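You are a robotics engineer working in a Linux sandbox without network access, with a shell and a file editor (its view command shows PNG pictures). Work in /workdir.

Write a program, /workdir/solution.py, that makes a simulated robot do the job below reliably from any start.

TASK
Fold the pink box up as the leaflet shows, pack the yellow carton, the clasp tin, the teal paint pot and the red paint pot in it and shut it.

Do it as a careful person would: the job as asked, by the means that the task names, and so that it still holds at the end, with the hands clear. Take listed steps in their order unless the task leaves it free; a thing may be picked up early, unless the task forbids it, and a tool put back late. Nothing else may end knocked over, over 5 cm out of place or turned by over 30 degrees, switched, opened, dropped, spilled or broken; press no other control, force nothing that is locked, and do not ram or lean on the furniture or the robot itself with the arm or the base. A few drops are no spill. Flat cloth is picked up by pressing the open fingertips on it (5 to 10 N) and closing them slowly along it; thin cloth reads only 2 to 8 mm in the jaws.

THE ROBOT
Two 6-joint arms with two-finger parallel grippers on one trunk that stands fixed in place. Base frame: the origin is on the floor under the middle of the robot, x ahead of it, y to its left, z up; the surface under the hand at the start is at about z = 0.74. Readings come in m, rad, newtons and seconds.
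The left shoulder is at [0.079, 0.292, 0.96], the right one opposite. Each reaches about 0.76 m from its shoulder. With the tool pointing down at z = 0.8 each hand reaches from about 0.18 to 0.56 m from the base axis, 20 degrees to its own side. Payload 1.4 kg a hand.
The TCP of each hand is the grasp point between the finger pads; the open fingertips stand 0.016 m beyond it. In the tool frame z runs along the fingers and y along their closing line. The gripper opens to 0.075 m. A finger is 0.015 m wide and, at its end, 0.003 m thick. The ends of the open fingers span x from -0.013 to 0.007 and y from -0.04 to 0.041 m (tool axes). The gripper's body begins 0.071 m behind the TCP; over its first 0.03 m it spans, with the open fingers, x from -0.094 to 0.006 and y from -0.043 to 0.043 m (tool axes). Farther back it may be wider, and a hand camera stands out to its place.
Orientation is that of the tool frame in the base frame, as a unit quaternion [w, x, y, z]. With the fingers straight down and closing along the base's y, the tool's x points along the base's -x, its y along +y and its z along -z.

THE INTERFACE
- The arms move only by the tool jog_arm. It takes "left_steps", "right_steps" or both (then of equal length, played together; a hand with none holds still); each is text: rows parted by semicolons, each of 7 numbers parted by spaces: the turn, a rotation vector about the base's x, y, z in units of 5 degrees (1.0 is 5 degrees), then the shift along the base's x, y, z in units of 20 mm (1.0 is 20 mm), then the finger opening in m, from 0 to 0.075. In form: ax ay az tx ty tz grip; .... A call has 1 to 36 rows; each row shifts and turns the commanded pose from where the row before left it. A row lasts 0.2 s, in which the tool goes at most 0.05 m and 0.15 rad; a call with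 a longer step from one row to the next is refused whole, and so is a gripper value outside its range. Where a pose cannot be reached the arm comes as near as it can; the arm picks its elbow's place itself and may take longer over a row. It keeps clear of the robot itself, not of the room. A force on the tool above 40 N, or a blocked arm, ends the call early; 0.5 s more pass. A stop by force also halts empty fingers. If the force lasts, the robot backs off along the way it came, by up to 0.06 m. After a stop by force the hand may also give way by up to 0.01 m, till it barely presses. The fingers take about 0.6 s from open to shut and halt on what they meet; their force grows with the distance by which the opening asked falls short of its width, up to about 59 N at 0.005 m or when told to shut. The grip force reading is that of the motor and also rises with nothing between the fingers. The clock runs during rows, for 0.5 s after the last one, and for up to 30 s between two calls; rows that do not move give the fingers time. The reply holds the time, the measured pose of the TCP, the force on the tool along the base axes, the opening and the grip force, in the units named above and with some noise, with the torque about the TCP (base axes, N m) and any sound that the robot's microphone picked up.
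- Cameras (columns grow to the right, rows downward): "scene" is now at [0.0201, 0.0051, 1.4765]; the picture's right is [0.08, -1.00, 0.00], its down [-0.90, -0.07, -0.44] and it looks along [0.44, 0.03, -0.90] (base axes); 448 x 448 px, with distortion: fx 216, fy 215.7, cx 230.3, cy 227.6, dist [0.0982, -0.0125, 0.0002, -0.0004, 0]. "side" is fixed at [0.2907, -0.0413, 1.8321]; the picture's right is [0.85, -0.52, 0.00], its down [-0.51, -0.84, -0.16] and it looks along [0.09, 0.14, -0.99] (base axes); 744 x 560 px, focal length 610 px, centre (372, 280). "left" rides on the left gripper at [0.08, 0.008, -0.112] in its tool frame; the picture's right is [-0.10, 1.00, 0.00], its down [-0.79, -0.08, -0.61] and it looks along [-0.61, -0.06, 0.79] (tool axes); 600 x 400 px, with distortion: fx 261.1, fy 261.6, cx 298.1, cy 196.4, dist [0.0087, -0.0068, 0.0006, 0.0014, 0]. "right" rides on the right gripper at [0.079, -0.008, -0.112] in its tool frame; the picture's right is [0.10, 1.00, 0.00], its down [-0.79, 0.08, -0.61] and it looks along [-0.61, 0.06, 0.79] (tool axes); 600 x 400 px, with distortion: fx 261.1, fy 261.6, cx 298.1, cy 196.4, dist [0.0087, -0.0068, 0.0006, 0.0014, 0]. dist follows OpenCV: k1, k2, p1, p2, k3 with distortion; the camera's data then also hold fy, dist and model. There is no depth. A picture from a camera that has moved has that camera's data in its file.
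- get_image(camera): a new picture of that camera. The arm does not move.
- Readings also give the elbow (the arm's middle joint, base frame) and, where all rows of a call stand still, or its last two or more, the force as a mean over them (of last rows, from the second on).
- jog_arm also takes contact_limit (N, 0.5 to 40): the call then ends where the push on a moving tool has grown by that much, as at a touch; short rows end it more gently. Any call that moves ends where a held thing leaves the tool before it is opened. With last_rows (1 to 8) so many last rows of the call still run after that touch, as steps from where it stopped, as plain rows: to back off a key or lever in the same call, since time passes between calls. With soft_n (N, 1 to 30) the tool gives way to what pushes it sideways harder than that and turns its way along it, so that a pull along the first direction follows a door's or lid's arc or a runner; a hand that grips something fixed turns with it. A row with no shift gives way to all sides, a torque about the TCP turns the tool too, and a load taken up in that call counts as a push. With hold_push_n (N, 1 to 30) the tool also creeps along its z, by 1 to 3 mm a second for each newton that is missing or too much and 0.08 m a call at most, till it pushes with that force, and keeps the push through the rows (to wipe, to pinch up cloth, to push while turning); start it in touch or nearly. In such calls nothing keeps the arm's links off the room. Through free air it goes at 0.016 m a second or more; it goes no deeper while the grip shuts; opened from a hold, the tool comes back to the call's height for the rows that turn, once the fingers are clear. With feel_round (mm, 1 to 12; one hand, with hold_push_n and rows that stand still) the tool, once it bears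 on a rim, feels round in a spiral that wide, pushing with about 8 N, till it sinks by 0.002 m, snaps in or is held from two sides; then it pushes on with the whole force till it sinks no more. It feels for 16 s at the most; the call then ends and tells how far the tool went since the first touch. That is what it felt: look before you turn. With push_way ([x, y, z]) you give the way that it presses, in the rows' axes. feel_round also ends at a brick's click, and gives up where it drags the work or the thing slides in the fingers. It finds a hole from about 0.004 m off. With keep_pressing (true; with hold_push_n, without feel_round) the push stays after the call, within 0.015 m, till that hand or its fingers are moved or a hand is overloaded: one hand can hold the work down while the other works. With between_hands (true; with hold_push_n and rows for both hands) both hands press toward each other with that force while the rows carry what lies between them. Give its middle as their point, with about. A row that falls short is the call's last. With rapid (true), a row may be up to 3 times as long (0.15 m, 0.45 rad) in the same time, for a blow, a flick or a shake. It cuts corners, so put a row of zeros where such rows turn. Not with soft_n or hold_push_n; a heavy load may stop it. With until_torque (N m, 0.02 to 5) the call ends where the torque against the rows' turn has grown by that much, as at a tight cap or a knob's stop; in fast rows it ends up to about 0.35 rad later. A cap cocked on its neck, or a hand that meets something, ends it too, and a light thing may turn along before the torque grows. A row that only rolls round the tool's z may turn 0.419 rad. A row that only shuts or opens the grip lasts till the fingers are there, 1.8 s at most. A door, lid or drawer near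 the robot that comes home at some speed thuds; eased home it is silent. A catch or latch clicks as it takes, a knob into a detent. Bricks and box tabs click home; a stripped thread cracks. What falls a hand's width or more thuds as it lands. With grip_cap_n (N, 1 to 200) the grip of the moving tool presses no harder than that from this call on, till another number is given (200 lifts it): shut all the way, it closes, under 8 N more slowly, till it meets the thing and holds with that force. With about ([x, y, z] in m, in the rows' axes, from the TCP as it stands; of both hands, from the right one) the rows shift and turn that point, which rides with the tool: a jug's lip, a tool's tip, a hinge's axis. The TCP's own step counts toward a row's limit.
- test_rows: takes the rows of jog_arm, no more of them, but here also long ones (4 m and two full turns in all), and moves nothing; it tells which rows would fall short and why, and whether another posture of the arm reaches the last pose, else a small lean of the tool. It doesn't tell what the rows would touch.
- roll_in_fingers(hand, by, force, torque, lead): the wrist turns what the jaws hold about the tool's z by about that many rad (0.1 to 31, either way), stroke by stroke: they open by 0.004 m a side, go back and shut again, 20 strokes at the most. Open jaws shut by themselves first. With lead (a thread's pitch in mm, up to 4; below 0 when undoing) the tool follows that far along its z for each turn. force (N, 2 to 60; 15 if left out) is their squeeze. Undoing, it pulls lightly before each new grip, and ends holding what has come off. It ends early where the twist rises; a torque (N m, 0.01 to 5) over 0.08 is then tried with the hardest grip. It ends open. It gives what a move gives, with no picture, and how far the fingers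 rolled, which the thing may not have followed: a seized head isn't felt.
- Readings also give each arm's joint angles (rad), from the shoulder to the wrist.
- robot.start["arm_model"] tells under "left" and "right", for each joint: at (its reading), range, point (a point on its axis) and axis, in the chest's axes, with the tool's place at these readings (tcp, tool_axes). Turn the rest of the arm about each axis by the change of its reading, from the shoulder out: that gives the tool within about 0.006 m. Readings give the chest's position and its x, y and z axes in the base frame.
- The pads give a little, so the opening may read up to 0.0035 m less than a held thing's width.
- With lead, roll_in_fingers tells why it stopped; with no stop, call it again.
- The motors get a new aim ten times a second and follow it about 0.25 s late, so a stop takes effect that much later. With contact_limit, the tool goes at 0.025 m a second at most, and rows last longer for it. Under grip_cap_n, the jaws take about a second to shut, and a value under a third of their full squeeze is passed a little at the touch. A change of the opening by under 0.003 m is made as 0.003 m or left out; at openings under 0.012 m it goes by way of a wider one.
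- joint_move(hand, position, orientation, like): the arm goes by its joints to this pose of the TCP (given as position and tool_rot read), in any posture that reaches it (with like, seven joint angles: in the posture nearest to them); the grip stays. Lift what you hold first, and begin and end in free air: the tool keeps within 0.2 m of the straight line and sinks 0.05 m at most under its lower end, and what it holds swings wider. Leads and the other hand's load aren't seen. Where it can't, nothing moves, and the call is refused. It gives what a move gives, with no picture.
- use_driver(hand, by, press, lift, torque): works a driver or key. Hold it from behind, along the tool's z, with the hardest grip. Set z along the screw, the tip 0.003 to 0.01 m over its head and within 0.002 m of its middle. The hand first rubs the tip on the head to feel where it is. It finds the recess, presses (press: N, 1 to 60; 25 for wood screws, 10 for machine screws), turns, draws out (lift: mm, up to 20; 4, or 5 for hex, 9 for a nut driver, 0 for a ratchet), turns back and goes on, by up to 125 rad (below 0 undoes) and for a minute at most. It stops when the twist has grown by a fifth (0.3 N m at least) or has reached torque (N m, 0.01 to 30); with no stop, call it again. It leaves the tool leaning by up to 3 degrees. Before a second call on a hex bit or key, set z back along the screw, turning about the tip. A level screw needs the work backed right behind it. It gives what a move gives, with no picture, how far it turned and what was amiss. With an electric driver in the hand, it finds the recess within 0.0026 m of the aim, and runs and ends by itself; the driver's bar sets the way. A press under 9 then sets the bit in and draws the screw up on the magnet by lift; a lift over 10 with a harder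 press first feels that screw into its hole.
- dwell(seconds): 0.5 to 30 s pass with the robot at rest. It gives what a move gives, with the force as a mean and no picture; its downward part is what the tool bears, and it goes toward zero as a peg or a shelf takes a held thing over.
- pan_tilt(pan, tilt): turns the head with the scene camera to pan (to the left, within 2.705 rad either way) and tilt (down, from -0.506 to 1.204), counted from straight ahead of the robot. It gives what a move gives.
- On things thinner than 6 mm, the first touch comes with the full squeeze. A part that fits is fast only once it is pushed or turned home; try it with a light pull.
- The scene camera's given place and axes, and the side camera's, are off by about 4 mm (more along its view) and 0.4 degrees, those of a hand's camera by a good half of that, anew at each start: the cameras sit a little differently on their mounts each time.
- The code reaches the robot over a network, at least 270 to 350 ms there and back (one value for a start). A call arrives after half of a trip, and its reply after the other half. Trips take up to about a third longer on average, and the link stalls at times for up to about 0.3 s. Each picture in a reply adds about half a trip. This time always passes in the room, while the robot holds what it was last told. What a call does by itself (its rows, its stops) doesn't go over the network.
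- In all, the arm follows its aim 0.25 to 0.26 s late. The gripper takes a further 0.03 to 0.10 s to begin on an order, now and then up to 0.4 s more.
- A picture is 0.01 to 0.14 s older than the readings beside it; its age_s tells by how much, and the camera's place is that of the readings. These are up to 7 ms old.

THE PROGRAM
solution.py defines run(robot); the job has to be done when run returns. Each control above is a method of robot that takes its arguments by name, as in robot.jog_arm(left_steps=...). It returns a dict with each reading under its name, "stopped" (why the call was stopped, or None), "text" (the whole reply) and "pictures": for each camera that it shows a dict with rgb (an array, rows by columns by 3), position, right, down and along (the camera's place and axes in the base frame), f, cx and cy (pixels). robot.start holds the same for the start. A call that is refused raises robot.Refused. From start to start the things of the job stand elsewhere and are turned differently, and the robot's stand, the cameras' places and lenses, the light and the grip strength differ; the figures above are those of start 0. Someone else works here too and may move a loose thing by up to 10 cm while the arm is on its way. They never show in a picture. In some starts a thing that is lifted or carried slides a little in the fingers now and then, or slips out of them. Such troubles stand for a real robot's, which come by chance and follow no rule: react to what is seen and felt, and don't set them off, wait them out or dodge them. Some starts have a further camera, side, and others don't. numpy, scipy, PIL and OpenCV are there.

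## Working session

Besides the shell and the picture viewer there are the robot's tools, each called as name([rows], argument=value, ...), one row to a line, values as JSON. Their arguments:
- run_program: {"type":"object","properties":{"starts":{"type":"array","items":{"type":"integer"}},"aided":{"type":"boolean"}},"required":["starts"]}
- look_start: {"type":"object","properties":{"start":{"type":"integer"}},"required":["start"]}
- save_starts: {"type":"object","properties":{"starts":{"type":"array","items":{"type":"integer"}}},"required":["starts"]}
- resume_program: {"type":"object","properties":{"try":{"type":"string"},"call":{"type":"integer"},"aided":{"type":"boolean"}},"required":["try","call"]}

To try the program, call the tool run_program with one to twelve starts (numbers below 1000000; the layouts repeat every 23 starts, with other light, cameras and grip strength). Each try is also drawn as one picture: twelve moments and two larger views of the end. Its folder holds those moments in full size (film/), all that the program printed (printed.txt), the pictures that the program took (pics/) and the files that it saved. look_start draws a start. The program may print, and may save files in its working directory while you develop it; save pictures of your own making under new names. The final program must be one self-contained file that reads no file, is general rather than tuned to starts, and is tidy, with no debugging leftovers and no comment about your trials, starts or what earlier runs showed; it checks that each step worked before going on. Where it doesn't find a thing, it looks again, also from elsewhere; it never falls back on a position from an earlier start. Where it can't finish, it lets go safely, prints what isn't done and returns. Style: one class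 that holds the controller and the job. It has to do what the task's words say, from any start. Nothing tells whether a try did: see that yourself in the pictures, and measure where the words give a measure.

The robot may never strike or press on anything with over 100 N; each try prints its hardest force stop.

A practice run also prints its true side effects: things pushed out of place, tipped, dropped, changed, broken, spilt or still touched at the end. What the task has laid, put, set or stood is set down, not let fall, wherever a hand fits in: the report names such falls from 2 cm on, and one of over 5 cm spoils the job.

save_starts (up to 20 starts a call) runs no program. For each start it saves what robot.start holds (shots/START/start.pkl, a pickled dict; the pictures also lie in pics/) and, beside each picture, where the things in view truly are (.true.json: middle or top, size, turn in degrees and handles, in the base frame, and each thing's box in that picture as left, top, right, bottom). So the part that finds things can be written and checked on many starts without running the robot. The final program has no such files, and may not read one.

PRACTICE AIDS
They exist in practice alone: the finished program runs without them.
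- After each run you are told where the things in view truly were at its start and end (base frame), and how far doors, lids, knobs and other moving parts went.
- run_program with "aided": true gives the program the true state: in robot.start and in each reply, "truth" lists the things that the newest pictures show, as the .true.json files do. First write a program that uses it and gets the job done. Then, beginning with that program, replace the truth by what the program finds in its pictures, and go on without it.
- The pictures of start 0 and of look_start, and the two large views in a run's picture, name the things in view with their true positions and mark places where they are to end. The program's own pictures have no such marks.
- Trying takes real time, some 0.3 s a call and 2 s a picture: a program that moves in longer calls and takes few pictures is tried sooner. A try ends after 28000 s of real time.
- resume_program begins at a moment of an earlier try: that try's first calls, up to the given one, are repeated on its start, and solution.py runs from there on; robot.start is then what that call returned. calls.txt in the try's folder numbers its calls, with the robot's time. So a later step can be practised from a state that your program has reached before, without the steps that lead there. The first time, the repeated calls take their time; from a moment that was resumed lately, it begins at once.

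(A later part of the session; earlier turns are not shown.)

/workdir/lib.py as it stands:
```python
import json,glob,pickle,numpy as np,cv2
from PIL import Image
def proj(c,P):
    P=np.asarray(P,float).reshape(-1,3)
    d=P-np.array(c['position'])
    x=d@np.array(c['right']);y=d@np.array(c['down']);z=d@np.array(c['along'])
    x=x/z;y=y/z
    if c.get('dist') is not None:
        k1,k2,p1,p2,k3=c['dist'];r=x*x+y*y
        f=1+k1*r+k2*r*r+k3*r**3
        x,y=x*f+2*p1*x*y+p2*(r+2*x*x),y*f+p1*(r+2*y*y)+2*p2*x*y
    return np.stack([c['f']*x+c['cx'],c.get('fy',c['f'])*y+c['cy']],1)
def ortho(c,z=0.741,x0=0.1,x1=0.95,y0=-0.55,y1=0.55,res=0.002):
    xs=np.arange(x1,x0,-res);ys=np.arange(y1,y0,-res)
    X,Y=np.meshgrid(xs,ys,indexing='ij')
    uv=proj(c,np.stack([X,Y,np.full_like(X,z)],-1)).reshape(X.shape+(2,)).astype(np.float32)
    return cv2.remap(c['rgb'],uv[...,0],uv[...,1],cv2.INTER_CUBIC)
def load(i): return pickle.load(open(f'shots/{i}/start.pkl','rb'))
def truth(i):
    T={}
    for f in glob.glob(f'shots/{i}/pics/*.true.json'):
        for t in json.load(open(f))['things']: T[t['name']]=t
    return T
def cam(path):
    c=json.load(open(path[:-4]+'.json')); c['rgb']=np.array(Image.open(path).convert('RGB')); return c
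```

run_program(starts=[1], aided=true)

```text
start 1: the program ran to its end; ended at 21 s after 20 calls; force stops 0; side effects: none; picture: runs/003_start1/film.png
truly, at the start (base frame, m): pink box middle [0.461, 0.035, 0.741], turned -91.0 degrees; yellow carton middle [0.366, -0.161, 0.753], turned -152.0 degrees; pink box inside top [0.462, 0.035, 0.743], turned -91.0 degrees; clasp tin middle [0.68, -0.177, 0.751], turned 92.0 degrees; teal paint pot middle [0.405, 0.264, 0.756], turned -136.0 degrees; red paint pot middle [0.564, 0.198, 0.756], turned 179.0 degrees; folded t-shirt middle [0.45, -0.513, 0.771], turned -89.0 degrees; folded t-shirt middle [0.441, -0.51, 0.75], turned -91.0 degrees; pink box left front ear middle [0.367, 0.146, 0.741], turned to -0.0 degrees (shut 90.0, open 0.0); pink box inner wall middle [0.315, 0.039, 0.741], turned to 0.0 degrees (shut 90.0, open 0.0); pink box wall top middle [0.341, 0.038, 0.741], turned to -0.0 degrees (shut 90.0, open 0.0); pink box front wall middle [0.367, 0.037, 0.741], turned to -0.0 degrees (shut 90.0, open 0.0); pink box left side middle [0.464, 0.144, 0.741], turned to 0.0 degrees (shut 90.0, open 0.0); pink box right front ear middle [0.361, -0.072, 0.741], turned to -0.0 degrees (shut 90.0, open 0.0); pink box left back ear middle [0.557, 0.141, 0.741], turned to 0.0 degrees (shut 90.0, open 0.0); green clay dish middle [0.34, 0.476, 0.751], turned -90.0 degrees
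truly, at the end (base frame, m): pink box middle [0.461, 0.035, 0.741], turned -91.0 degrees; yellow carton middle [0.366, -0.161, 0.753], turned -152.0 degrees; pink box inside top [0.462, 0.035, 0.743], turned -91.0 degrees; clasp tin middle [0.68, -0.177, 0.751], turned 92.0 degrees; teal paint pot middle [0.405, 0.264, 0.756], turned -136.0 degrees; red paint pot middle [0.564, 0.198, 0.756], turned 179.0 degrees; pink box right front ear middle [0.361, -0.072, 0.741], turned to -0.0 degrees (shut 90.0, open 0.0); pink box left front ear middle [0.367, 0.146, 0.741], turned to -0.0 degrees (shut 90.0, open 0.0); green clay dish middle [0.34, 0.476, 0.751], turned -90.0 degrees; pink box left side middle [0.464, 0.144, 0.741], turned to 0.0 degrees (shut 90.0, open 0.0); stepped side panel middle [0.55, 0.482, 0.854], turned -90.0 degrees; price tag middle [0.425, 0.52, 0.765], turned -90.0 degrees; card holder middle [0.425, 0.52, 0.747], turned -90.0 degrees; pink box inner wall middle [0.315, 0.039, 0.741], turned to 0.0 degrees (shut 90.0, open 0.0); pink box right side middle [0.458, -0.074, 0.741], turned to 0.0 degrees (shut 90.0, open 0.0); pink box wall top middle [0.341, 0.038, 0.741], turned to -0.0 degrees (shut 90.0, open 0.0)
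truly, parts that move: pink box left front ear turns from 90 (shut) to 0 (open) degrees: -0 at the start, -0 to -0 on the way, -0 at the end; pink box inner wall turns from 90 (shut) to 0 (open) degrees: 0 at the start, 0 to 0 on the way, 0 at the end; pink box wall top turns from 90 (shut) to 0 (open) degrees: -0 at the start, -0 to -0 on the way, -0 at the end; pink box front wall turns from 90 (shut) to 0 (open) degrees: -0 at the start, -0 to -0 on the way, -0 at the end; pink box left side turns from 90 (shut) to 0 (open) degrees: 0 at the start, 0 to 0 on the way, 0 at the end; pink box right front ear turns from 90 (shut) to 0 (open) degrees: -0 at the start, -0 to -0 on the way, -0 at the end; pink box left back ear turns from 90 (shut) to 0 (open) degrees: 0 at the start, 0 to 0 on the way, 0 at the end; pink box right side turns from 90 (shut) to 0 (open) degrees: 0 at the start, 0 to 0 on the way, 0 at the end
54], 'size': [0.009, 0.104, 0.219], 'yaw': -90.0, 'tilt': 0, 'foot_top_z': [0.745, 0.964]}
{'name': 'price tag', 'centre': [0.425, 0.52, 0.765], 'size': [0.05, 0.003, 0.042], 'yaw': -90.0, 'tilt': 0, 'foot_top_z': [0.744, 0.786]}
{'name': 'card holder', 'centre': [0.425, 0.52, 0.747], 'size': [0.07, 0.036, 0.014], 'yaw': -90.0, 'tilt': 0, 'foot_top_z': [0.74, 0.754]}
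{'name': 'pink clay dish', 'centre': [0.34, 0.564, 0.751], 'size': [0.052, 0.051, 0.022], 'yaw': -90.0, 'tilt': 0, 'foot_top_z': [0.74, 0.762]}
{'name': 'folded t-shirt', 'centre': [0.45, -0.513, 0.771], 'size': [0.189, 0.229, 0.021], 'yaw': -89.0, 'tilt': 0, 'foot_top_z': [0.758, 0.783]}
---go right [0.66, -0.12, 0.93] err [-0.0775 -0.0343  0.0072] [0.38 6.57 0.34] [] 2.4871878623962402 None
---go right [0.66, 0.0, 0.93] err [-0.0835 -0.1506  0.002 ] [0.02 8.21 0.36] [] 1.497499942779541 None
---go right [0.66, 0.1, 0.93] err [-0.0864 -0.2403  0.0006] [-0.01  8.21  0.47] [] 1.210493803024292 None
---go right [0.74, 0.1, 0.99] err [-0.1649 -0.2397 -0.0606] [-0.06  7.85  0.22] [] 1.3178141117095947 None
---go right [0.74, -0.05, 0.99] err [-0.1656 -0.2411 -0.0601] [-0.19  7.74 -0.17] [] 2.0325567722320557 None
---go right [0.45, 0.0, 0.88] err [-0.1606 -0.2408 -0.059 ] [-0.11  7.68  0.34] [] 3.3989598751068115 None
---go right [0.35, 0.0, 0.85] err [-0.1605 -0.2422 -0.0594] [-0.23  7.57  0.34] [] 1.7750401496887207 None
right hand would fall short: row 1 (row 1: joint 4 at its end (1 is at the shoulder); short by 0.075 m and 0.0 rad; no clear posture reaches the last pose from here; it does with the tool turned by [0.367, -0.367, -0.052] rad about the base axes)
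t: 21.1
left_position: [0.3491, 0.3006, 0.9514]
left_tool_rot: [-0.001, -0.002, 1.0, 0.002]
left_contact_force: [-1.0, 0.0, -0.3]
left_mean force: [0.1, -0.11, 0.46]
left_ft_torque: [-0.02, 0.03, 0.02]
left_gripper_width: 0.075
left_gripper_force: 0.0
left_joint angles: [0.0, 0.239, 0.0, 1.67, 1.234, 1.574, 0.003]
left_elbow: [0.1429, 0.2999, 1.2161]
right_position: [0.189, -0.2423, 0.7906]
right_tool_rot: [-0.067, -0.003, 0.998, -0.002]
right_contact_force: [2.4, -0.1, -1.7]
right_mean force: [2.81, -0.03, -1.42]
right_ft_torque: [0.0, 0.02, 0.01]
right_gripper_width: 0.075
right_gripper_force: 0.0
right_joint angles: [0.293, 0.141, 0.0, 2.576, 0.555, 1.536, 0.284]
right_elbow: [0.1151, -0.284, 1.221]
chest position: [-0.0, -0.0001, 0.9601]
chest axes: [[1.0, 0.0, 0.0], [0.0, 1.0, 0.0], [0.0, 0.0, 1.0]]
head pan, tilt: [-0.002, 0.871]
```

```bash
cd /workdir; ls
```

```text
lib.py
pics
runs
shots
solution.py
start0
tab.py
v
```

```bash
cd /workdir; ls -R runs/003_start1 | head -60; cut -c1-400 runs/003_start1/printed.txt | head -70; cat runs/003_start1/calls.txt | cut -c1-250
```

```text
runs/003_start1:
calls.txt
film
film.png
pics
printed.txt
solution.py

runs/003_start1/film:
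00_0s.png
01_0s.png
02_4s.png
03_4s.png
04_4s.png
05_10s.png
06_10s.png
07_17s.png
08_17s.png
09_17s.png
10_21s.png
11_21s.png

runs/003_start1/pics:
000_left.json
000_left.png
000_right.json
000_right.png
000_scene.json
000_scene.png
000_side.json
000_side.png
003_scene.json
003_scene.png
004_side.json
004_side.png
006_right.json
006_right.png
008_right.json
008_right.png
011_right.json
011_right.png
013_right.json
013_right.png
015_right.json
015_right.png
018_right.json
018_right.png
020_right.json
020_right.png
/workdir/runs/003_start1 ['.link', 'solution.py', 'printed.txt', 'pics'] ['Refused', 'start']
dict_keys(['stopped', 'text', 't', 'left_position', 'left_tool_rot', 'left_contact_force', 'left_ft_torque', 'left_gripper_width', 'left_gripper_force', 'left_joint angles', 'left_elbow', 'right_position', 'right_tool_rot', 'right_contact_force', 'right_ft_torque', 'right_gripper_width', 'right_gripper_force', 'right_joint angles', 'right_elbow', 'chest position', 'chest axes', 'head pan, tilt', '
---go right [0.35, -0.25, 0.95] err [0.0003 0.0014 0.0031] [ 0.23 -0.11  0.23] [] 2.1844217777252197 None
t: 1.9
left_position: [0.2826, 0.1775, 1.0236]
left_tool_rot: [-0.001, 0.002, 1.0, -0.003]
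left_contact_force: [-0.8, 1.0, -0.6]
left_ft_torque: [0.02, 0.03, -0.01]
left_gripper_width: 0.075
left_gripper_force: 0.0
left_joint angles: [0.429, 0.093, 0.0, 1.555, 1.492, 1.566, 0.424]
left_elbow: [0.1, 0.2821, 1.2233]
right_position: [0.3503, -0.2486, 0.9531]
right_tool_rot: [0.001, -0.002, 1.0, 0.002]
right_contact_force: [-4.9, -0.9, -1.7]
right_ft_torque: [0.03, 0.02, 0.02]
right_gripper_width: 0.075
right_gripper_force: 0.0
right_joint angles: [0.152, 0.255, 0.0, 1.644, 1.241, 1.567, 0.148]
right_elbow: [0.1452, -0.2868, 1.215]
right joints allow a turn about the tool's z of: [1.92, -2.269]
chest position: [-0.0, -0.0001, 0.9601]
chest axes: [[1.0, 0.0, 0.0], [0.0, 1.0, 0.0], [0.0, 0.0, 1.0]]
head pan, tilt: [-0.002, 0.871]
dict_keys(['stopped', 'text', 't', 'left_position', 'left_tool_rot', 'left_contact_force', 'left_ft_torque', 'left_gripper_width', 'left_gripper_force', 'left_joint angles', 'left_elbow', 'right_position', 'right_tool_rot', 'right_contact_force', 'right_ft_torque', 'right_gripper_width', 'right_gripper_force', 'right_joint angles', 'right_elbow', "right joints allow a turn about the tool's z of", 
---go left [0.35, 0.3, 0.95] err [-0.0002  0.0005  0.0028] [0.11 0.   0.23] [] 2.157186269760132 None
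1.3024988174438477 taken
{'name': 'pink box', 'centre': [0.461, 0.035, 0.741], 'size': [0.173, 0.143, 0.003], 'yaw': -91.0, 'tilt': 0, 'foot_top_z': [0.74, 0.743]}
{'name': 'yellow carton', 'centre': [0.366, -0.161, 0.753], 'size': [0.085, 0.048, 0.026], 'yaw': -152.0, 'tilt': 0, 'foot_top_z': [0.74, 0.766]}
{'name': 'pink box inside', 'top': [0.462, 0.035, 0.743], 'size': [0.146, 0.106], 'yaw': -91.0}
{'name': 'clasp tin', 'centre': [0.68, -0.177, 0.751], 'size': [0.05, 0.05, 0.022], 'yaw': 92.0, 'tilt': 0, 'foot_top_z': [0.74, 0.762]}
{'name': 'teal paint pot', 'centre': [0.405, 0.264, 0.756], 'size': [0.034, 0.034, 0.032], 'yaw': -136.0, 'tilt': 0, 'foot_top_z': [0.74, 0.772]}
{'name': 'red paint pot', 'centre': [0.564, 0.198, 0.756], 'size': [0.034, 0.034, 0.032], 'yaw': 179.0, 'tilt': 0, 'foot_top_z': [0.74, 0.772]}
{'name': 'pink box left front ear', 'centre': [0.367, 0.146, 0.741], 'handles': [[0.344, 0.138, 0.741]], 'moves': 'turns', 'axis': [0.03, 1.0, 0.0], 'pivot': [0.395, 0.146, 0.741], 'now': -0.0, 'shut_open': [90.0, 0.0]}
{'name': 'green clay dish', 'centre': [0.34, 0.476, 0.751], 'size': [0.052, 0.051, 0.022], 'yaw': -90.0, 'tilt': 0, 'foot_top_z': [0.74, 0.762]}
{'name': 'pink box right front ear', 'centre': [0.361, -0.072, 0.741], 'handles': [[0.339, -0.067, 0.741]], 'moves': 'turns', 'axis': [0.03, 1.0, 0.0], 'pivot': [0.39, -0.073, 0.741], 'now': -0.0, 'shut_open': [90.0, 0.0]}
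{'name': 'pink box left side', 'centre': [0.464, 0.144, 0.741], 'moves': 'turns', 'axis': [1.0, -0.03, 0.0], 'pivot': [0.463, 0.121, 0.741], 'now': 0.0, 'shut_open': [90.0, 0.0]}
{'name': 'pink box right side', 'centre': [0.458, -0.074, 0.741], 'moves': 'turns', 'axis': [-1.0, 0.03, 0.0], 'pivot': [0.459, -0.052, 0.741], 'now': 0.0, 'shut_open': [90.0, 0.0]}
{'name': 'stepped side panel', 'centre': [0.55, 0.482, 0.854], 'size': [0.009, 0.104, 0.219], 'yaw': -90.0, 'tilt': 0, 'foot_top_z': [0.745, 0.964]}
{'name': 'price tag', 'centre': [0.425, 0.52, 0.765], 'size': [0.05, 0.003, 0.042], 'yaw': -90.0, 'tilt': 0, 'foot_top_z': [0.744, 0.786]}
{'name': 'card holder', 'centre': [0.425, 0.52, 0.747], 'size': [0.07, 0.036, 0.014], 'yaw': -90.0, 'tilt': 0, 'foot_top_z': [0.74, 0.754]}
{'name': 'pink clay dish', 'centre': [0.34, 0.564, 0.751], 'size': [0.052, 0.051, 0.022], 'yaw': -90.0, 'tilt': 0, 'foot_top_z': [0.74, 0.762]}
{'name': 'folded t-shirt', 'centre': [0.45, -0.513, 0.771], 'size': [0.189, 0.229, 0.021], 'yaw': -89.0, 'tilt': 0, 'foot_top_z': [0.758, 0.783]}
---go right [0.66, -0.12, 0.93] err [-0.0775 -0.0343  0.0072] [0.38 6.57 0.34] [] 2.4871878623962402 None
---go right [0.66, 0.0, 0.93] err [-0.0835 -0.1506  0.002 ] [0.02 8.21 0.36] [] 1.497499942779541 None
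---go right [0.66, 0.1, 0.93] err [-0.0864 -0.2403  0.0006] [-0.01  8.21  0.47] [] 1.210493803024292 None
---go right [0.74, 0.1, 0.99] err [-0.1649 -0.2397 -0.0606] [-0.06  7.85  0.22] [] 1.3178141117095947 None
---go right [0.74, -0.05, 0.99] err [-0.1656 -0.2411 -0.0601] [-0.19  7.74 -0.17] [] 2.0325567722320557 None
---go right [0.45, 0.0, 0.88] err [-0.1606 -0.2408 -0.059 ] [-0.11  7.68  0.34] [] 3.3989598751068115 None
---go right [0.35, 0.0, 0.85] err [-0.1605 -0.2422 -0.0594] [-0.23  7.57  0.34] [] 1.7750401496887207 None
right hand would fall short: row 1 (row 1: joint 4 at its end (1 is at the shoulder); short by 0.075 m and 0.0 rad; no clear posture reaches the last pose from here; it does with the tool turned by [0.367, -0.367, -0.052] rad about the base axes)
t: 21.1
left_position: [0.3491, 0.3006, 0.9514]
left_tool_rot: [-0.001, -0.002, 1.0, 0.002]
left_contact_force: [-1.0, 0.0, -0.3]
left_mean force: [0.1, -0.11, 0.46]
left_ft_torque: [-0.02, 0.03, 0.02]
left_gripper_width: 0.075
left_gripper_force: 0.0
left_joint angles: [0.0, 0.239, 0.0, 1.67, 1.234, 1.574, 0.003]
left_elbow: [0.1429, 0.2999, 1.2161]
right_position: [0.189, -0.2423, 0.7906]
right_tool_rot: [-0.067, -0.003, 0.998, -0.002]
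right_contact_force: [2.4, -0.1, -1.7]
right_mean force: [2.81, -0.03, -1.42]
right_ft_torque: [0.0, 0.02, 0.01]
right_gripper_width: 0.075
right_gripper_force: 0.0
right_joint angles: [0.293, 0.141, 0.0, 2.576, 0.555, 1.536, 0.284]
right_elbow: [0.1151, -0.284, 1.221]
1 1.9 s jog_arm
2 3.6 s jog_arm
3 3.9 s get_image
4 4.4 s get_image
5 6.8 s jog_arm
6 7.1 s get_image
7 8.3 s jog_arm
8 8.6 s get_image
9 9.8 s jog_arm
10 10.2 s get_image
11 11.4 s jog_arm
12 11.7 s get_image
13 13.5 s jog_arm
14 13.8 s get_image
15 16.5 s jog_arm
16 16.9 s get_image
17 18.4 s jog_arm
18 18.8 s get_image
19 19.3 s test_rows
20 21.1 s dwell
```

View /workdir/runs/003_start1/film.png

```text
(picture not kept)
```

```bash
cd /workdir; python3 -c "
from PIL import Image
W=Image.new('RGB',(1800,1200))
W.paste(Image.open('runs/003_start1/pics/006_right.png').rotate(180).resize((900,600),Image.LANCZOS),(0,0))
W.paste(Image.open('runs/003_start1/pics/013_right.png').rotate(180).resize((900,600),Image.LANCZOS),(900,0))
W.paste(Image.open('runs/003_start1/pics/004_side.png').resize((800,600),Image.LANCZOS),(0,600))
W.paste(Image.open('runs/003_start1/pics/015_right.png').rotate(180).resize((900,600),Image.LANCZOS),(900,600))
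W.save('v/a.png')"
```

```text
(no output)
```

View /workdir/v/a.png

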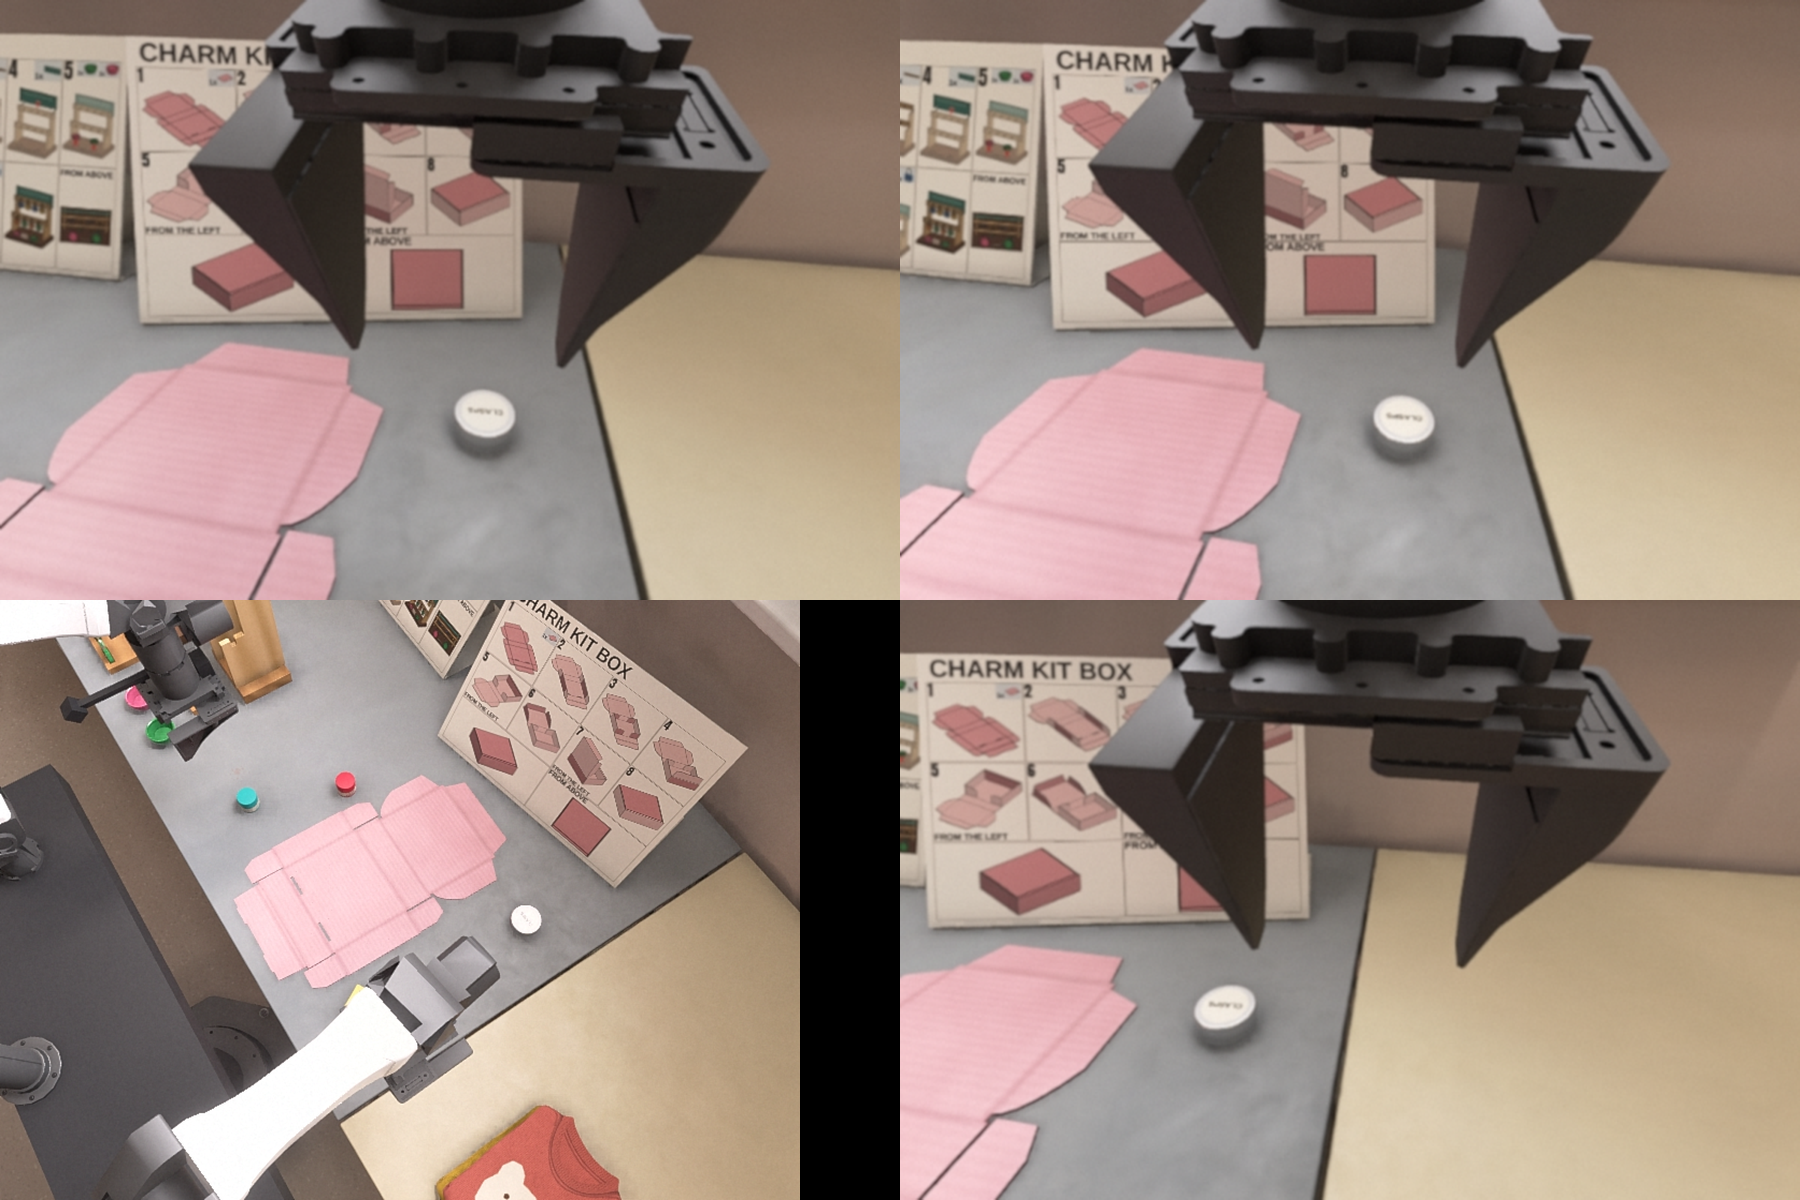

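```bash
cd /workdir; cat > kin.py <<'E'
import numpy as np
from scipy.spatial.transform import Rotation as Rot
def rot(axis,a):
    x,y,z=axis; K=np.array([[0,-z,y],[z,0,-x],[-y,x,0]])
    return np.eye(3)+np.sin(a)*K+(1-np.cos(a))*K@K
class Arm:
    def __init__(s,m,chest=np.array([0,0,0.96])):
        k=[i for i in range(7) if np.linalg.norm(m['axis'][i])>0.5]; s.k=k
        s.at=np.array(m['at'])[k]; s.rng=np.array(m['range'])[k]
        s.pt=np.array(m['point'])[k]+chest; s.ax=np.array(m['axis'])[k]; s.ax/=np.linalg.norm(s.ax,axis=1)[:,None]
        s.tcp=np.array(m['tcp'])+chest; s.R0=Rot.from_matrix(np.array(m['tool_axes']).T).as_matrix()
    def fk(s,q,full=False):
        R=np.eye(3);t=np.zeros(3);P=[];A=[]
        for i in range(6):
            P.append(R@s.pt[i]+t);A.append(R@s.ax[i])
            Ri=rot(s.ax[i],q[i]-s.at[i]); t=t+R@(s.pt[i]-Ri@s.pt[i]); R=R@Ri
        p=R@s.tcp+t
        if full: return p,R@s.R0,np.array(P),np.array(A)
        return p,R@s.R0
    def ik(s,p,R,q=None,it=60,lim=True):
        q=(s.at if q is None else np.array(q)).copy()
        for _ in range(it):
            pc,Rc,P,A=s.fk(q,True)
            e=np.r_[p-pc,0.2*Rot.from_matrix(R@Rc.T).as_rotvec()]
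            if e@e<1e-10: break
            J=np.vstack([np.cross(A,pc-P).T,0.2*A.T])
            d=J.T@np.linalg.solve(J@J.T+1e-4*np.eye(6),e)
            d*=min(1,0.4/np.abs(d).max())
            q=q+d
            if lim: q=np.clip(q,s.rng[:,0],s.rng[:,1])
        return q,np.linalg.norm(e)
E
python3 -c "
from lib import *; from kin import *
np.set_printoptions(precision=4,suppress=True)
for i in (0,1,5):
  s=load(i)
  for h in ('left','right'):
    a=Arm(s['arm_model'][h])
    p,R,P,A=a.fk(np.array([0,0,np.pi/2,np.pi/2,np.pi/2,0]),True)
    print(h,p,R.ravel());print(np.hstack([P,A]))
"

```

```text
left [0.281  0.3    1.0437] [-1.     -0.0001 -0.     -0.0001  1.      0.0001  0.      0.0001 -1.    ]
[[ 0.06    0.3     0.9191  0.      0.     -1.    ]
 [ 0.08    0.2999  0.96   -0.0001  1.      0.    ]
 [ 0.08    0.3     1.224  -0.0001  1.      0.    ]
 [ 0.325   0.3     1.284  -0.0001  1.     -0.    ]
 [ 0.3645  0.3001  1.21    1.      0.0001 -0.    ]
 [ 0.3251  0.3     1.1747  0.     -0.0001  1.    ]]
right [ 0.2809 -0.3     1.0437] [-1.      0.     -0.0002  0.      1.     -0.0001  0.0002 -0.0001 -1.    ]
[[ 0.06   -0.3     0.9191  0.      0.      1.    ]
 [ 0.0799 -0.3     0.96    0.0001  1.      0.    ]
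 [ 0.08   -0.2999  1.224   0.0001  1.      0.    ]
 [ 0.325  -0.3     1.284   0.0001  1.      0.    ]
 [ 0.3645 -0.3     1.21   -1.      0.0001  0.0002]
 [ 0.325  -0.3001  1.1747 -0.0002 -0.0001 -1.    ]]
left [0.281  0.3    1.0437] [-1.      0.0001 -0.0001  0.0001  1.      0.      0.0001  0.     -1.    ]
[[ 0.06    0.3     0.9191  0.      0.     -1.    ]
 [ 0.08    0.3     0.96    0.0001  1.      0.    ]
 [ 0.08    0.3     1.224   0.0001  1.     -0.    ]
 [ 0.325   0.2999  1.284   0.0001  1.      0.    ]
 [ 0.3645  0.3     1.21    1.     -0.0001 -0.0001]
 [ 0.3249  0.3     1.1747  0.0001 -0.      1.    ]]
right [ 0.281  -0.2999  1.0437] [-1.     -0.0001  0.     -0.0001  1.      0.0001 -0.      0.0001 -1.    ]
[[ 0.06   -0.3     0.9191  0.      0.      1.    ]
 [ 0.08   -0.3     0.96   -0.      1.      0.    ]
 [ 0.08   -0.3     1.224  -0.      1.      0.    ]
 [ 0.325  -0.3     1.284  -0.      1.     -0.    ]
 [ 0.3645 -0.3     1.21   -1.     -0.     -0.    ]
 [ 0.325  -0.2999  1.1747 -0.      0.0001 -1.    ]]
left [0.281  0.3    1.0437] [-1.      0.      0.      0.      1.      0.0001 -0.      0.0001 -1.    ]
[[ 0.06    0.3     0.9191  0.      0.     -1.    ]
 [ 0.08    0.2999  0.96    0.0001  1.      0.    ]
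 [ 0.08    0.3     1.224   0.0001  1.     -0.    ]
 [ 0.325   0.2999  1.284   0.0001  1.     -0.    ]
 [ 0.3645  0.3     1.21    1.     -0.0001  0.    ]
 [ 0.325   0.3     1.1747 -0.0001 -0.0001  1.    ]]
right [ 0.281  -0.3     1.0437] [-1.     -0.0002 -0.0001 -0.0002  1.     -0.0001  0.0001 -0.0001 -1.    ]
[[ 0.06   -0.3     0.9191  0.      0.      1.    ]
 [ 0.0799 -0.3     0.96   -0.0001  1.      0.    ]
 [ 0.08   -0.3     1.224  -0.0001  1.      0.    ]
 [ 0.325  -0.3     1.284  -0.0001  1.      0.    ]
 [ 0.3645 -0.3     1.21   -1.     -0.0001  0.0001]
 [ 0.325  -0.3     1.1747 -0.0001 -0.0001 -1.    ]]
```

```bash
cd /workdir; cat > dev.py <<'E'
import numpy as np, time, json, pickle
from scipy.spatial.transform import Rotation as Rot
np.set_printoptions(precision=4,suppress=True,linewidth=200)
def Rq(q): return Rot.from_quat([q[1],q[2],q[3],q[0]]).as_matrix()
def RV(v): return Rot.from_rotvec(v).as_matrix()
def rv(R): return Rot.from_matrix(R).as_rotvec()
def Rx(a): return RV([np.radians(a),0,0])
def Ry(a): return RV([0,np.radians(a),0])
def Rz(a): return RV([0,0,np.radians(a)])
DOWN=np.diag([-1.,1,-1])
SG={'left':1,'right':-1}
LIM=np.array([[-2.58,2.58],[-1.536,2.059],[0.035,3.054],[-1.536,1.536],[0.035,3.107],[-2.059,2.059]])
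def ik(h,p,R):
    """joint angles (1,2,4,5,6,7) and margin (rad) to the limits; None when out of reach"""
    W=np.asarray(p)-R@[0.044,0,0.1663]
    d=W-[0.06,0.3*SG[h],0.96]; az=np.arctan2(d[1],d[0])
    er=np.array([np.cos(az),np.sin(az),0]); et=np.array([-er[1],er[0],0])
    z=R[:,2]; phi=np.arctan2(z@er,-z[2]); psi=np.arcsin(np.clip(z@et,-1,1))
    r=np.hypot(d[0],d[1])-0.02-0.074*np.sin(phi); hh=d[2]+0.074*np.cos(phi)
    L1,L2=0.264,0.25224; D=np.hypot(r,hh)
    if D>L1+L2: return None,-(D-L1-L2)*10
    b=np.arccos(np.clip((D*D-L1*L1-L2*L2)/(2*L1*L2),-1,1))
    q2=np.arctan2(r,hh)-np.arctan2(L2*np.sin(b),L1+L2*np.cos(b)); q4=b+0.24017
    q5=np.pi-phi-q2-q4
    a6=er*np.cos(phi)+np.array([0,0,np.sin(phi)])
    roll=np.arctan2(np.cross(a6,-R[:,0])@-z,a6@-R[:,0])
    q=np.array([-SG[h]*az,q2,q4,q5,np.pi/2+SG[h]*psi,SG[h]*roll])
    m=min((q-LIM[:,0]).min(),(LIM[:,1]-q).min(),b-0.1)
    return q,m
class Dev:
    def __init__(s,robot):
        s.r=robot; s.last=robot.start
        s.cmd={h:(np.array(s.last[h+'_position']),Rq(s.last[h+'_tool_rot'])) for h in SG}
        s.g={h:min(0.075,max(0,round(s.last[h+'_gripper_width'],3))) for h in SG}
        s.T={}; s.note(robot.start); s.n=0
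    def note(s,r):
        t=r.get('truth')
        if t:
            for x in (t['things'] if isinstance(t,dict) else t): s.T[x['name']]=x
    def pose(s,h): return np.array(s.last[h+'_position']),Rq(s.last[h+'_tool_rot'])
    def F(s,h): return np.array(s.last[h+'_contact_force'])
    def path(s,paths,v=0.04,w=0.13,quiet=False,hold=0,**kw):
        """paths: hand -> list of (p,R,g) way points, same count for each hand"""
        rows={h:[] for h in paths}; cur={h:(*s.cmd[h],s.g[h]) for h in paths}
        for i in range(len(next(iter(paths.values())))):
            n=1;D={}
            for h in paths:
                p,R,g=paths[h][i]; p0,R0,g0=cur[h]
                p=p0 if p is None else np.array(p,float); R=R0 if R is None else R; g=g0 if g is None else g
                if ik(h,p,R)[1]<0: print('!! unreachable',h,p,ik(h,p,R))
                D[h]=(p-p0,rv(R@R0.T),g); cur[h]=(p,R,g)
                n=max(n,int(np.ceil(np.linalg.norm(D[h][0])/v)),int(np.ceil(np.linalg.norm(D[h][1])/w)))
            for h in paths:
                rows[h]+=[' '.join('%.4f'%x for x in [*(np.degrees(D[h][1])/5/n),*(D[h][0]/0.02/n),D[h][2]])]*n
        for h in paths: rows[h]+=['0 0 0 0 0 0 %.4f'%cur[h][2]]*hold
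        N=len(next(iter(rows.values())))
        for k in range(0,N,36):
            r=s.r.jog_arm(**{h+'_steps':';'.join(rows[h][k:k+36]) for h in paths},**kw); s.last=r; s.note(r)
            if r['stopped']: break
        for h in paths:
            s.cmd[h]=cur[h][:2]; s.g[h]=cur[h][2]
            p,R=s.pose(h)
            if not quiet: print('t%.1f %s at'%(r['t'],h[0]),p,'err mm',np.round((p-cur[h][0])*1e3,1),'deg',np.round(np.degrees(rv(R@cur[h][1].T)),1),'F',s.F(h),'w',r[h+'_gripper_width'],r['stopped'] or '')
            if r['stopped']: s.cmd[h]=(p,R)
        ex=[l for l in r['text'].split('\n') if not l.startswith(('t:','left_','right_','chest','head','left joints','right joints'))]
        if ex: print('   >>',ex)
        return r
    def go(s,h,p=None,R=None,g=None,**kw): return s.path({h:[(p,R,g)]},**kw)
    def rel(s,h,d,**kw): return s.go(h,s.cmd[h][0]+d,**kw)
    def pic(s,c):
        r=s.r.get_image(camera=c); s.note(r); s.seen=r; return r['pictures'][c]
    def angles(s):
        t=s.seen.get('truth'); t=t['things'] if isinstance(t,dict) else t
        print('   TRUTH',{x['name'][9:]:x['now'] for x in t if 'now' in x},[(x['centre'],x['yaw'],x['tilt']) for x in t if x['name']=='pink box'])
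E
python3 -c "
from lib import *; from kin import *; from dev import *
s=load(0)
for h in SG:
    a=Arm(s['arm_model'][h])
    for q in ([0.3,0.5,1.4,0.9,1.2,0.7],[-0.3,0.9,1.0,0.2,2.2,-1.7]):
        print(q,ik(h,*a.fk(np.array(q))))
for p,t in (([0.66,-0.05,0.9],60),([0.70,-0.05,0.92],60),([0.68,0.05,0.95],70),([0.68,0.05,0.98],70),([0.45,0,0.85],0),([0.55,0,0.85],30)): print(ik('right',p,Ry(-t)@DOWN))
"

```

```text
[0.3, 0.5, 1.4, 0.9, 1.2, 0.7] (array([0.3   , 0.4997, 1.4003, 0.9   , 1.2001, 0.7001]), np.float64(0.6360250941966903))
[-0.3, 0.9, 1.0, 0.2, 2.2, -1.7] (array([-0.3001,  0.9002,  0.9995,  0.2003,  2.2001, -1.7   ]), np.float64(0.358974719623254))
[0.3, 0.5, 1.4, 0.9, 1.2, 0.7] (array([0.3001, 0.5001, 1.4001, 0.8999, 1.2001, 0.7001]), np.float64(0.6360576976291885))
[-0.3, 0.9, 1.0, 0.2, 2.2, -1.7] (array([-0.3004,  0.8995,  1.0011,  0.1995,  2.1999, -1.7002]), np.float64(0.35880628930975167))
(array([0.4819, 0.9294, 1.1067, 0.1122, 1.9838, 0.2558]), np.float64(0.7664879184670765))
(array([0.4497, 1.15  , 0.608 , 0.3829, 1.9567, 0.2368]), np.float64(0.26780913873436796))
(None, np.float64(-0.0309900737679758))
(None, np.float64(-0.10762240487039332))
(None, np.float64(-0.07811818380932811))
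(array([0.5932, 1.077 , 0.7433, 0.8748, 1.8541, 0.5285]), np.float64(0.40317768898523976))
```

```bash
cd /workdir; cat > solution.py <<'E'
import sys; sys.path.insert(0,'/workdir')
from dev import *
def run(robot):
    d=Dev(robot); log=[]
    def pic(c):
        p=d.pic(c); log.append((c,p,{k:v for k,v in d.last.items() if k!='pictures'}))
    d.path({'left':[([0.33,0.25,0.95],DOWN,0.075)],'right':[([0.35,-0.25,0.95],DOWN,0.075)]})
    for i in range(5): d.rel('right',[0.001,0,0])
    for i in range(3): d.rel('right',[0,0,0])
    for p,t,a in (([0.70,-0.05,0.92],60,30),([0.71,-0.06,0.97],80,30),([0.71,-0.06,0.97],80,0)):
        d.go('right',p,Rz(a)@Ry(-t)@DOWN); pic('right')
    d.go('right',[0.45,-0.15,0.9],Ry(-10)@DOWN)
    for p,t,a in (([0.45,0.0,0.88],15,0),([0.55,0.03,0.85],35,0),([0.62,0.0,0.85],50,20),([0.42,0.03,0.82],15,0),([0.40,-0.05,0.80],0,45),([0.35,0.03,0.83],0,-30),([0.35,0.03,0.83],0,90)):
        d.go('right',p,Rz(a)@Ry(-t)@DOWN); pic('right')
    d.go('right',[0.35,-0.06,0.90],DOWN)
    d.go('left',[0.35,0.12,0.88],Rz(-90)@Ry(-35)@DOWN)
    for g in (0.075,0.0):
        for a in (0,45,90,135):
            d.go('right',[0.35,-0.04,0.86],Rz(a)@DOWN,g,hold=3); pic('left')
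        pic('right')
    pickle.dump(log,open('log.pkl','wb'))
E
```

```text
(no output)
```

run_program(starts=[1], aided=true)

```text
start 1: the program ran to its end; ended at 77 s after 50 calls; force stops 0; side effects: none; picture: runs/004_start1/film.png
truly, at the start (base frame, m): pink box middle [0.461, 0.035, 0.741], turned -91.0 degrees; yellow carton middle [0.366, -0.161, 0.753], turned -152.0 degrees; pink box inside top [0.462, 0.035, 0.743], turned -91.0 degrees; clasp tin middle [0.68, -0.177, 0.751], turned 92.0 degrees; teal paint pot middle [0.405, 0.264, 0.756], turned -136.0 degrees; red paint pot middle [0.564, 0.198, 0.756], turned 179.0 degrees; folded t-shirt middle [0.45, -0.513, 0.771], turned -89.0 degrees; folded t-shirt middle [0.441, -0.51, 0.75], turned -91.0 degrees; pink box left front ear middle [0.367, 0.146, 0.741], turned to -0.0 degrees (shut 90.0, open 0.0); pink box inner wall middle [0.315, 0.039, 0.741], turned to 0.0 degrees (shut 90.0, open 0.0); pink box wall top middle [0.341, 0.038, 0.741], turned to -0.0 degrees (shut 90.0, open 0.0); pink box front wall middle [0.367, 0.037, 0.741], turned to -0.0 degrees (shut 90.0, open 0.0); pink box left side middle [0.464, 0.144, 0.741], turned to 0.0 degrees (shut 90.0, open 0.0); pink box right front ear middle [0.361, -0.072, 0.741], turned to -0.0 degrees (shut 90.0, open 0.0); pink box left back ear middle [0.557, 0.141, 0.741], turned to 0.0 degrees (shut 90.0, open 0.0); green clay dish middle [0.34, 0.476, 0.751], turned -90.0 degrees
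truly, at the end (base frame, m): pink box middle [0.461, 0.035, 0.741], turned -91.0 degrees; yellow carton middle [0.366, -0.161, 0.753], turned -152.0 degrees; pink box inside top [0.462, 0.035, 0.743], turned -91.0 degrees; clasp tin middle [0.68, -0.177, 0.751], turned 92.0 degrees; teal paint pot middle [0.405, 0.264, 0.756], turned -136.0 degrees; red paint pot middle [0.564, 0.198, 0.756], turned 179.0 degrees; pink box right front ear middle [0.361, -0.072, 0.741], turned to -0.0 degrees (shut 90.0, open 0.0); pink box wall top middle [0.341, 0.038, 0.741], turned to -0.0 degrees (shut 90.0, open 0.0); pink box front wall middle [0.367, 0.037, 0.741], turned to -0.0 degrees (shut 90.0, open 0.0); pink box left front ear middle [0.367, 0.146, 0.741], turned to -0.0 degrees (shut 90.0, open 0.0); pink box inner wall middle [0.315, 0.039, 0.741], turned to 0.0 degrees (shut 90.0, open 0.0); pink box right side middle [0.458, -0.074, 0.741], turned to 0.0 degrees (shut 90.0, open 0.0); pink box left side middle [0.464, 0.144, 0.741], turned to 0.0 degrees (shut 90.0, open 0.0); pink box right back ear middle [0.552, -0.076, 0.741], turned to 0.0 degrees (shut 90.0, open 0.0); pink box back wall middle [0.555, 0.032, 0.741], turned to -0.0 degrees (shut 90.0, open 0.0); pink box left back ear middle [0.557, 0.141, 0.741], turned to 0.0 degrees (shut 90.0, open 0.0)
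truly, parts that move: pink box left front ear turns from 90 (shut) to 0 (open) degrees: -0 at the start, -0 to -0 on the way, -0 at the end; pink box inner wall turns from 90 (shut) to 0 (open) degrees: 0 at the start, 0 to 0 on the way, 0 at the end; pink box wall top turns from 90 (shut) to 0 (open) degrees: -0 at the start, -0 to -0 on the way, -0 at the end; pink box front wall turns from 90 (shut) to 0 (open) degrees: -0 at the start, -0 to -0 on the way, -0 at the end; pink box left side turns from 90 (shut) to 0 (open) degrees: 0 at the start, 0 to 0 on the way, 0 at the end; pink box right front ear turns from 90 (shut) to 0 (open) degrees: -0 at the start, -0 to -0 on the way, -0 at the end; pink box left back ear turns from 90 (shut) to 0 (open) degrees: 0 at the start, 0 to 0 on the way, 0 at the end; pink box right side turns from 90 (shut) to 0 (open) degrees: 0 at the start, 0 to 0 on the way, 0 at the end
.075 
t9.2 r at [ 0.3552 -0.2484  0.9494] err mm [ 0.2  1.6 -0.6] deg [ 0.1 -0.1 -0.1] F [-3.9 -0.6 -0.5] w 0.075 
t10.2 r at [ 0.3552 -0.2484  0.9494] err mm [ 0.2  1.6 -0.6] deg [ 0.1 -0.1 -0.1] F [-3.4  0.  -0.9] w 0.075 
t13.0 r at [ 0.6979 -0.0546  0.9224] err mm [-2.1 -4.6  2.4] deg [ 0.  -0.1 -0.2] F [-2.7 -1.5  0.9] w 0.075 
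t14.9 r at [ 0.7109 -0.0612  0.9661] err mm [ 0.9 -1.2 -3.9] deg [-0.7  0.2 -0.4] F [ 6.3  1.9 -0.2] w 0.075 
t17.3 r at [ 0.7091 -0.0604  0.973 ] err mm [-0.9 -0.4  3. ] deg [-0.2 -0.5  0.3] F [-9.1 -4.7  0.9] w 0.075 
t20.6 r at [ 0.4531 -0.149   0.9004] err mm [3.1 1.  0.4] deg [-0.  -0.4  0.2] F [3.6 2.1 0.5] w 0.075 
t22.2 r at [ 0.449  -0.0029  0.8834] err mm [-1.  -2.9  3.4] deg [ 0.1 -0.3  0.1] F [-6.9 -6.1 -1.5] w 0.075 
t24.2 r at [0.5492 0.0299 0.8533] err mm [-0.8 -0.1  3.3] deg [ 0.2 -0.  -0.2] F [-8.6 -8.  -2.1] w 0.075 
t26.3 r at [ 0.6196 -0.0019  0.8473] err mm [-0.4 -1.9 -2.7] deg [-0.2  0.4 -0.3] F [ 2.5  0.9 -0.7] w 0.075 
t28.8 r at [0.42   0.0297 0.8213] err mm [ 0.  -0.3  1.3] deg [-0.1 -0.5  0.5] F [ 3.2  3.5 -1. ] w 0.075 
t31.6 r at [ 0.399  -0.0488  0.7986] err mm [-1.   1.2 -1.4] deg [-0.  -0.3 -0.1] F [ 2.9  4.1 -0.3] w 0.075 
t35.1 r at [0.3524 0.0315 0.8282] err mm [ 2.4  1.5 -1.8] deg [-0.3  0.2  0.5] F [ 4.6  2.5 -1.2] w 0.075 
t39.9 r at [0.3498 0.0297 0.8282] err mm [-0.2 -0.3 -1.8] deg [-0.  -0.2 -0.2] F [ 6.6  6.5 -0.6] w 0.075 
t43.8 r at [ 0.3502 -0.0575  0.8976] err mm [ 0.2  2.5 -2.4] deg [-0.1 -0.1  0.5] F [6.6 4.9 0.5] w 0.075 
t47.4 l at [0.3486 0.1216 0.8804] err mm [-1.4  1.6  0.4] deg [ 0.2 -0.1  0.6] F [-2.   0.7  2.2] w 0.075 
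t49.2 r at [ 0.3492 -0.0415  0.859 ] err mm [-0.8 -1.5 -1. ] deg [-0.2  0.   0.5] F [-3.4 -2.5  0.8] w 0.075 
t52.5 r at [ 0.3512 -0.0395  0.8597] err mm [ 1.2  0.5 -0.3] deg [ 0.1 -0.3 -0.3] F [-0.3 -0.3  0.4] w 0.075 
t55.9 r at [ 0.3507 -0.0397  0.8584] err mm [ 0.7  0.3 -1.6] deg [-0.1  0.1  0. ] F [ 1.6  0.4 -0.7] w 0.075 
t59.2 r at [ 0.3505 -0.0403  0.8592] err mm [ 0.5 -0.3 -0.8] deg [-0.   0.3 -0.1] F [ 2.8  3.4 -0.5] w 0.075 
t65.4 r at [ 0.3492 -0.0388  0.8587] err mm [-0.8  1.2 -1.3] deg [-0.3  0.1  0.5] F [ 4.2  3.4 -0.2] w 0.0 
t68.7 r at [ 0.3496 -0.0386  0.8587] err mm [-0.4  1.4 -1.3] deg [-0.1 -0.1 -0.2] F [2.9 2.3 0.3] w 0.0 
t72.0 r at [ 0.3496 -0.0386  0.8584] err mm [-0.4  1.4 -1.6] deg [-0.1  0.1 -0.3] F [-1.3 -1.1 -1. ] w 0.0 
t75.4 r at [ 0.3491 -0.04    0.8588] err mm [-0.9  0.  -1.2] deg [-0.2  0.2 -0.4] F [ 3.7  3.3 -0.1] w 0.0
```

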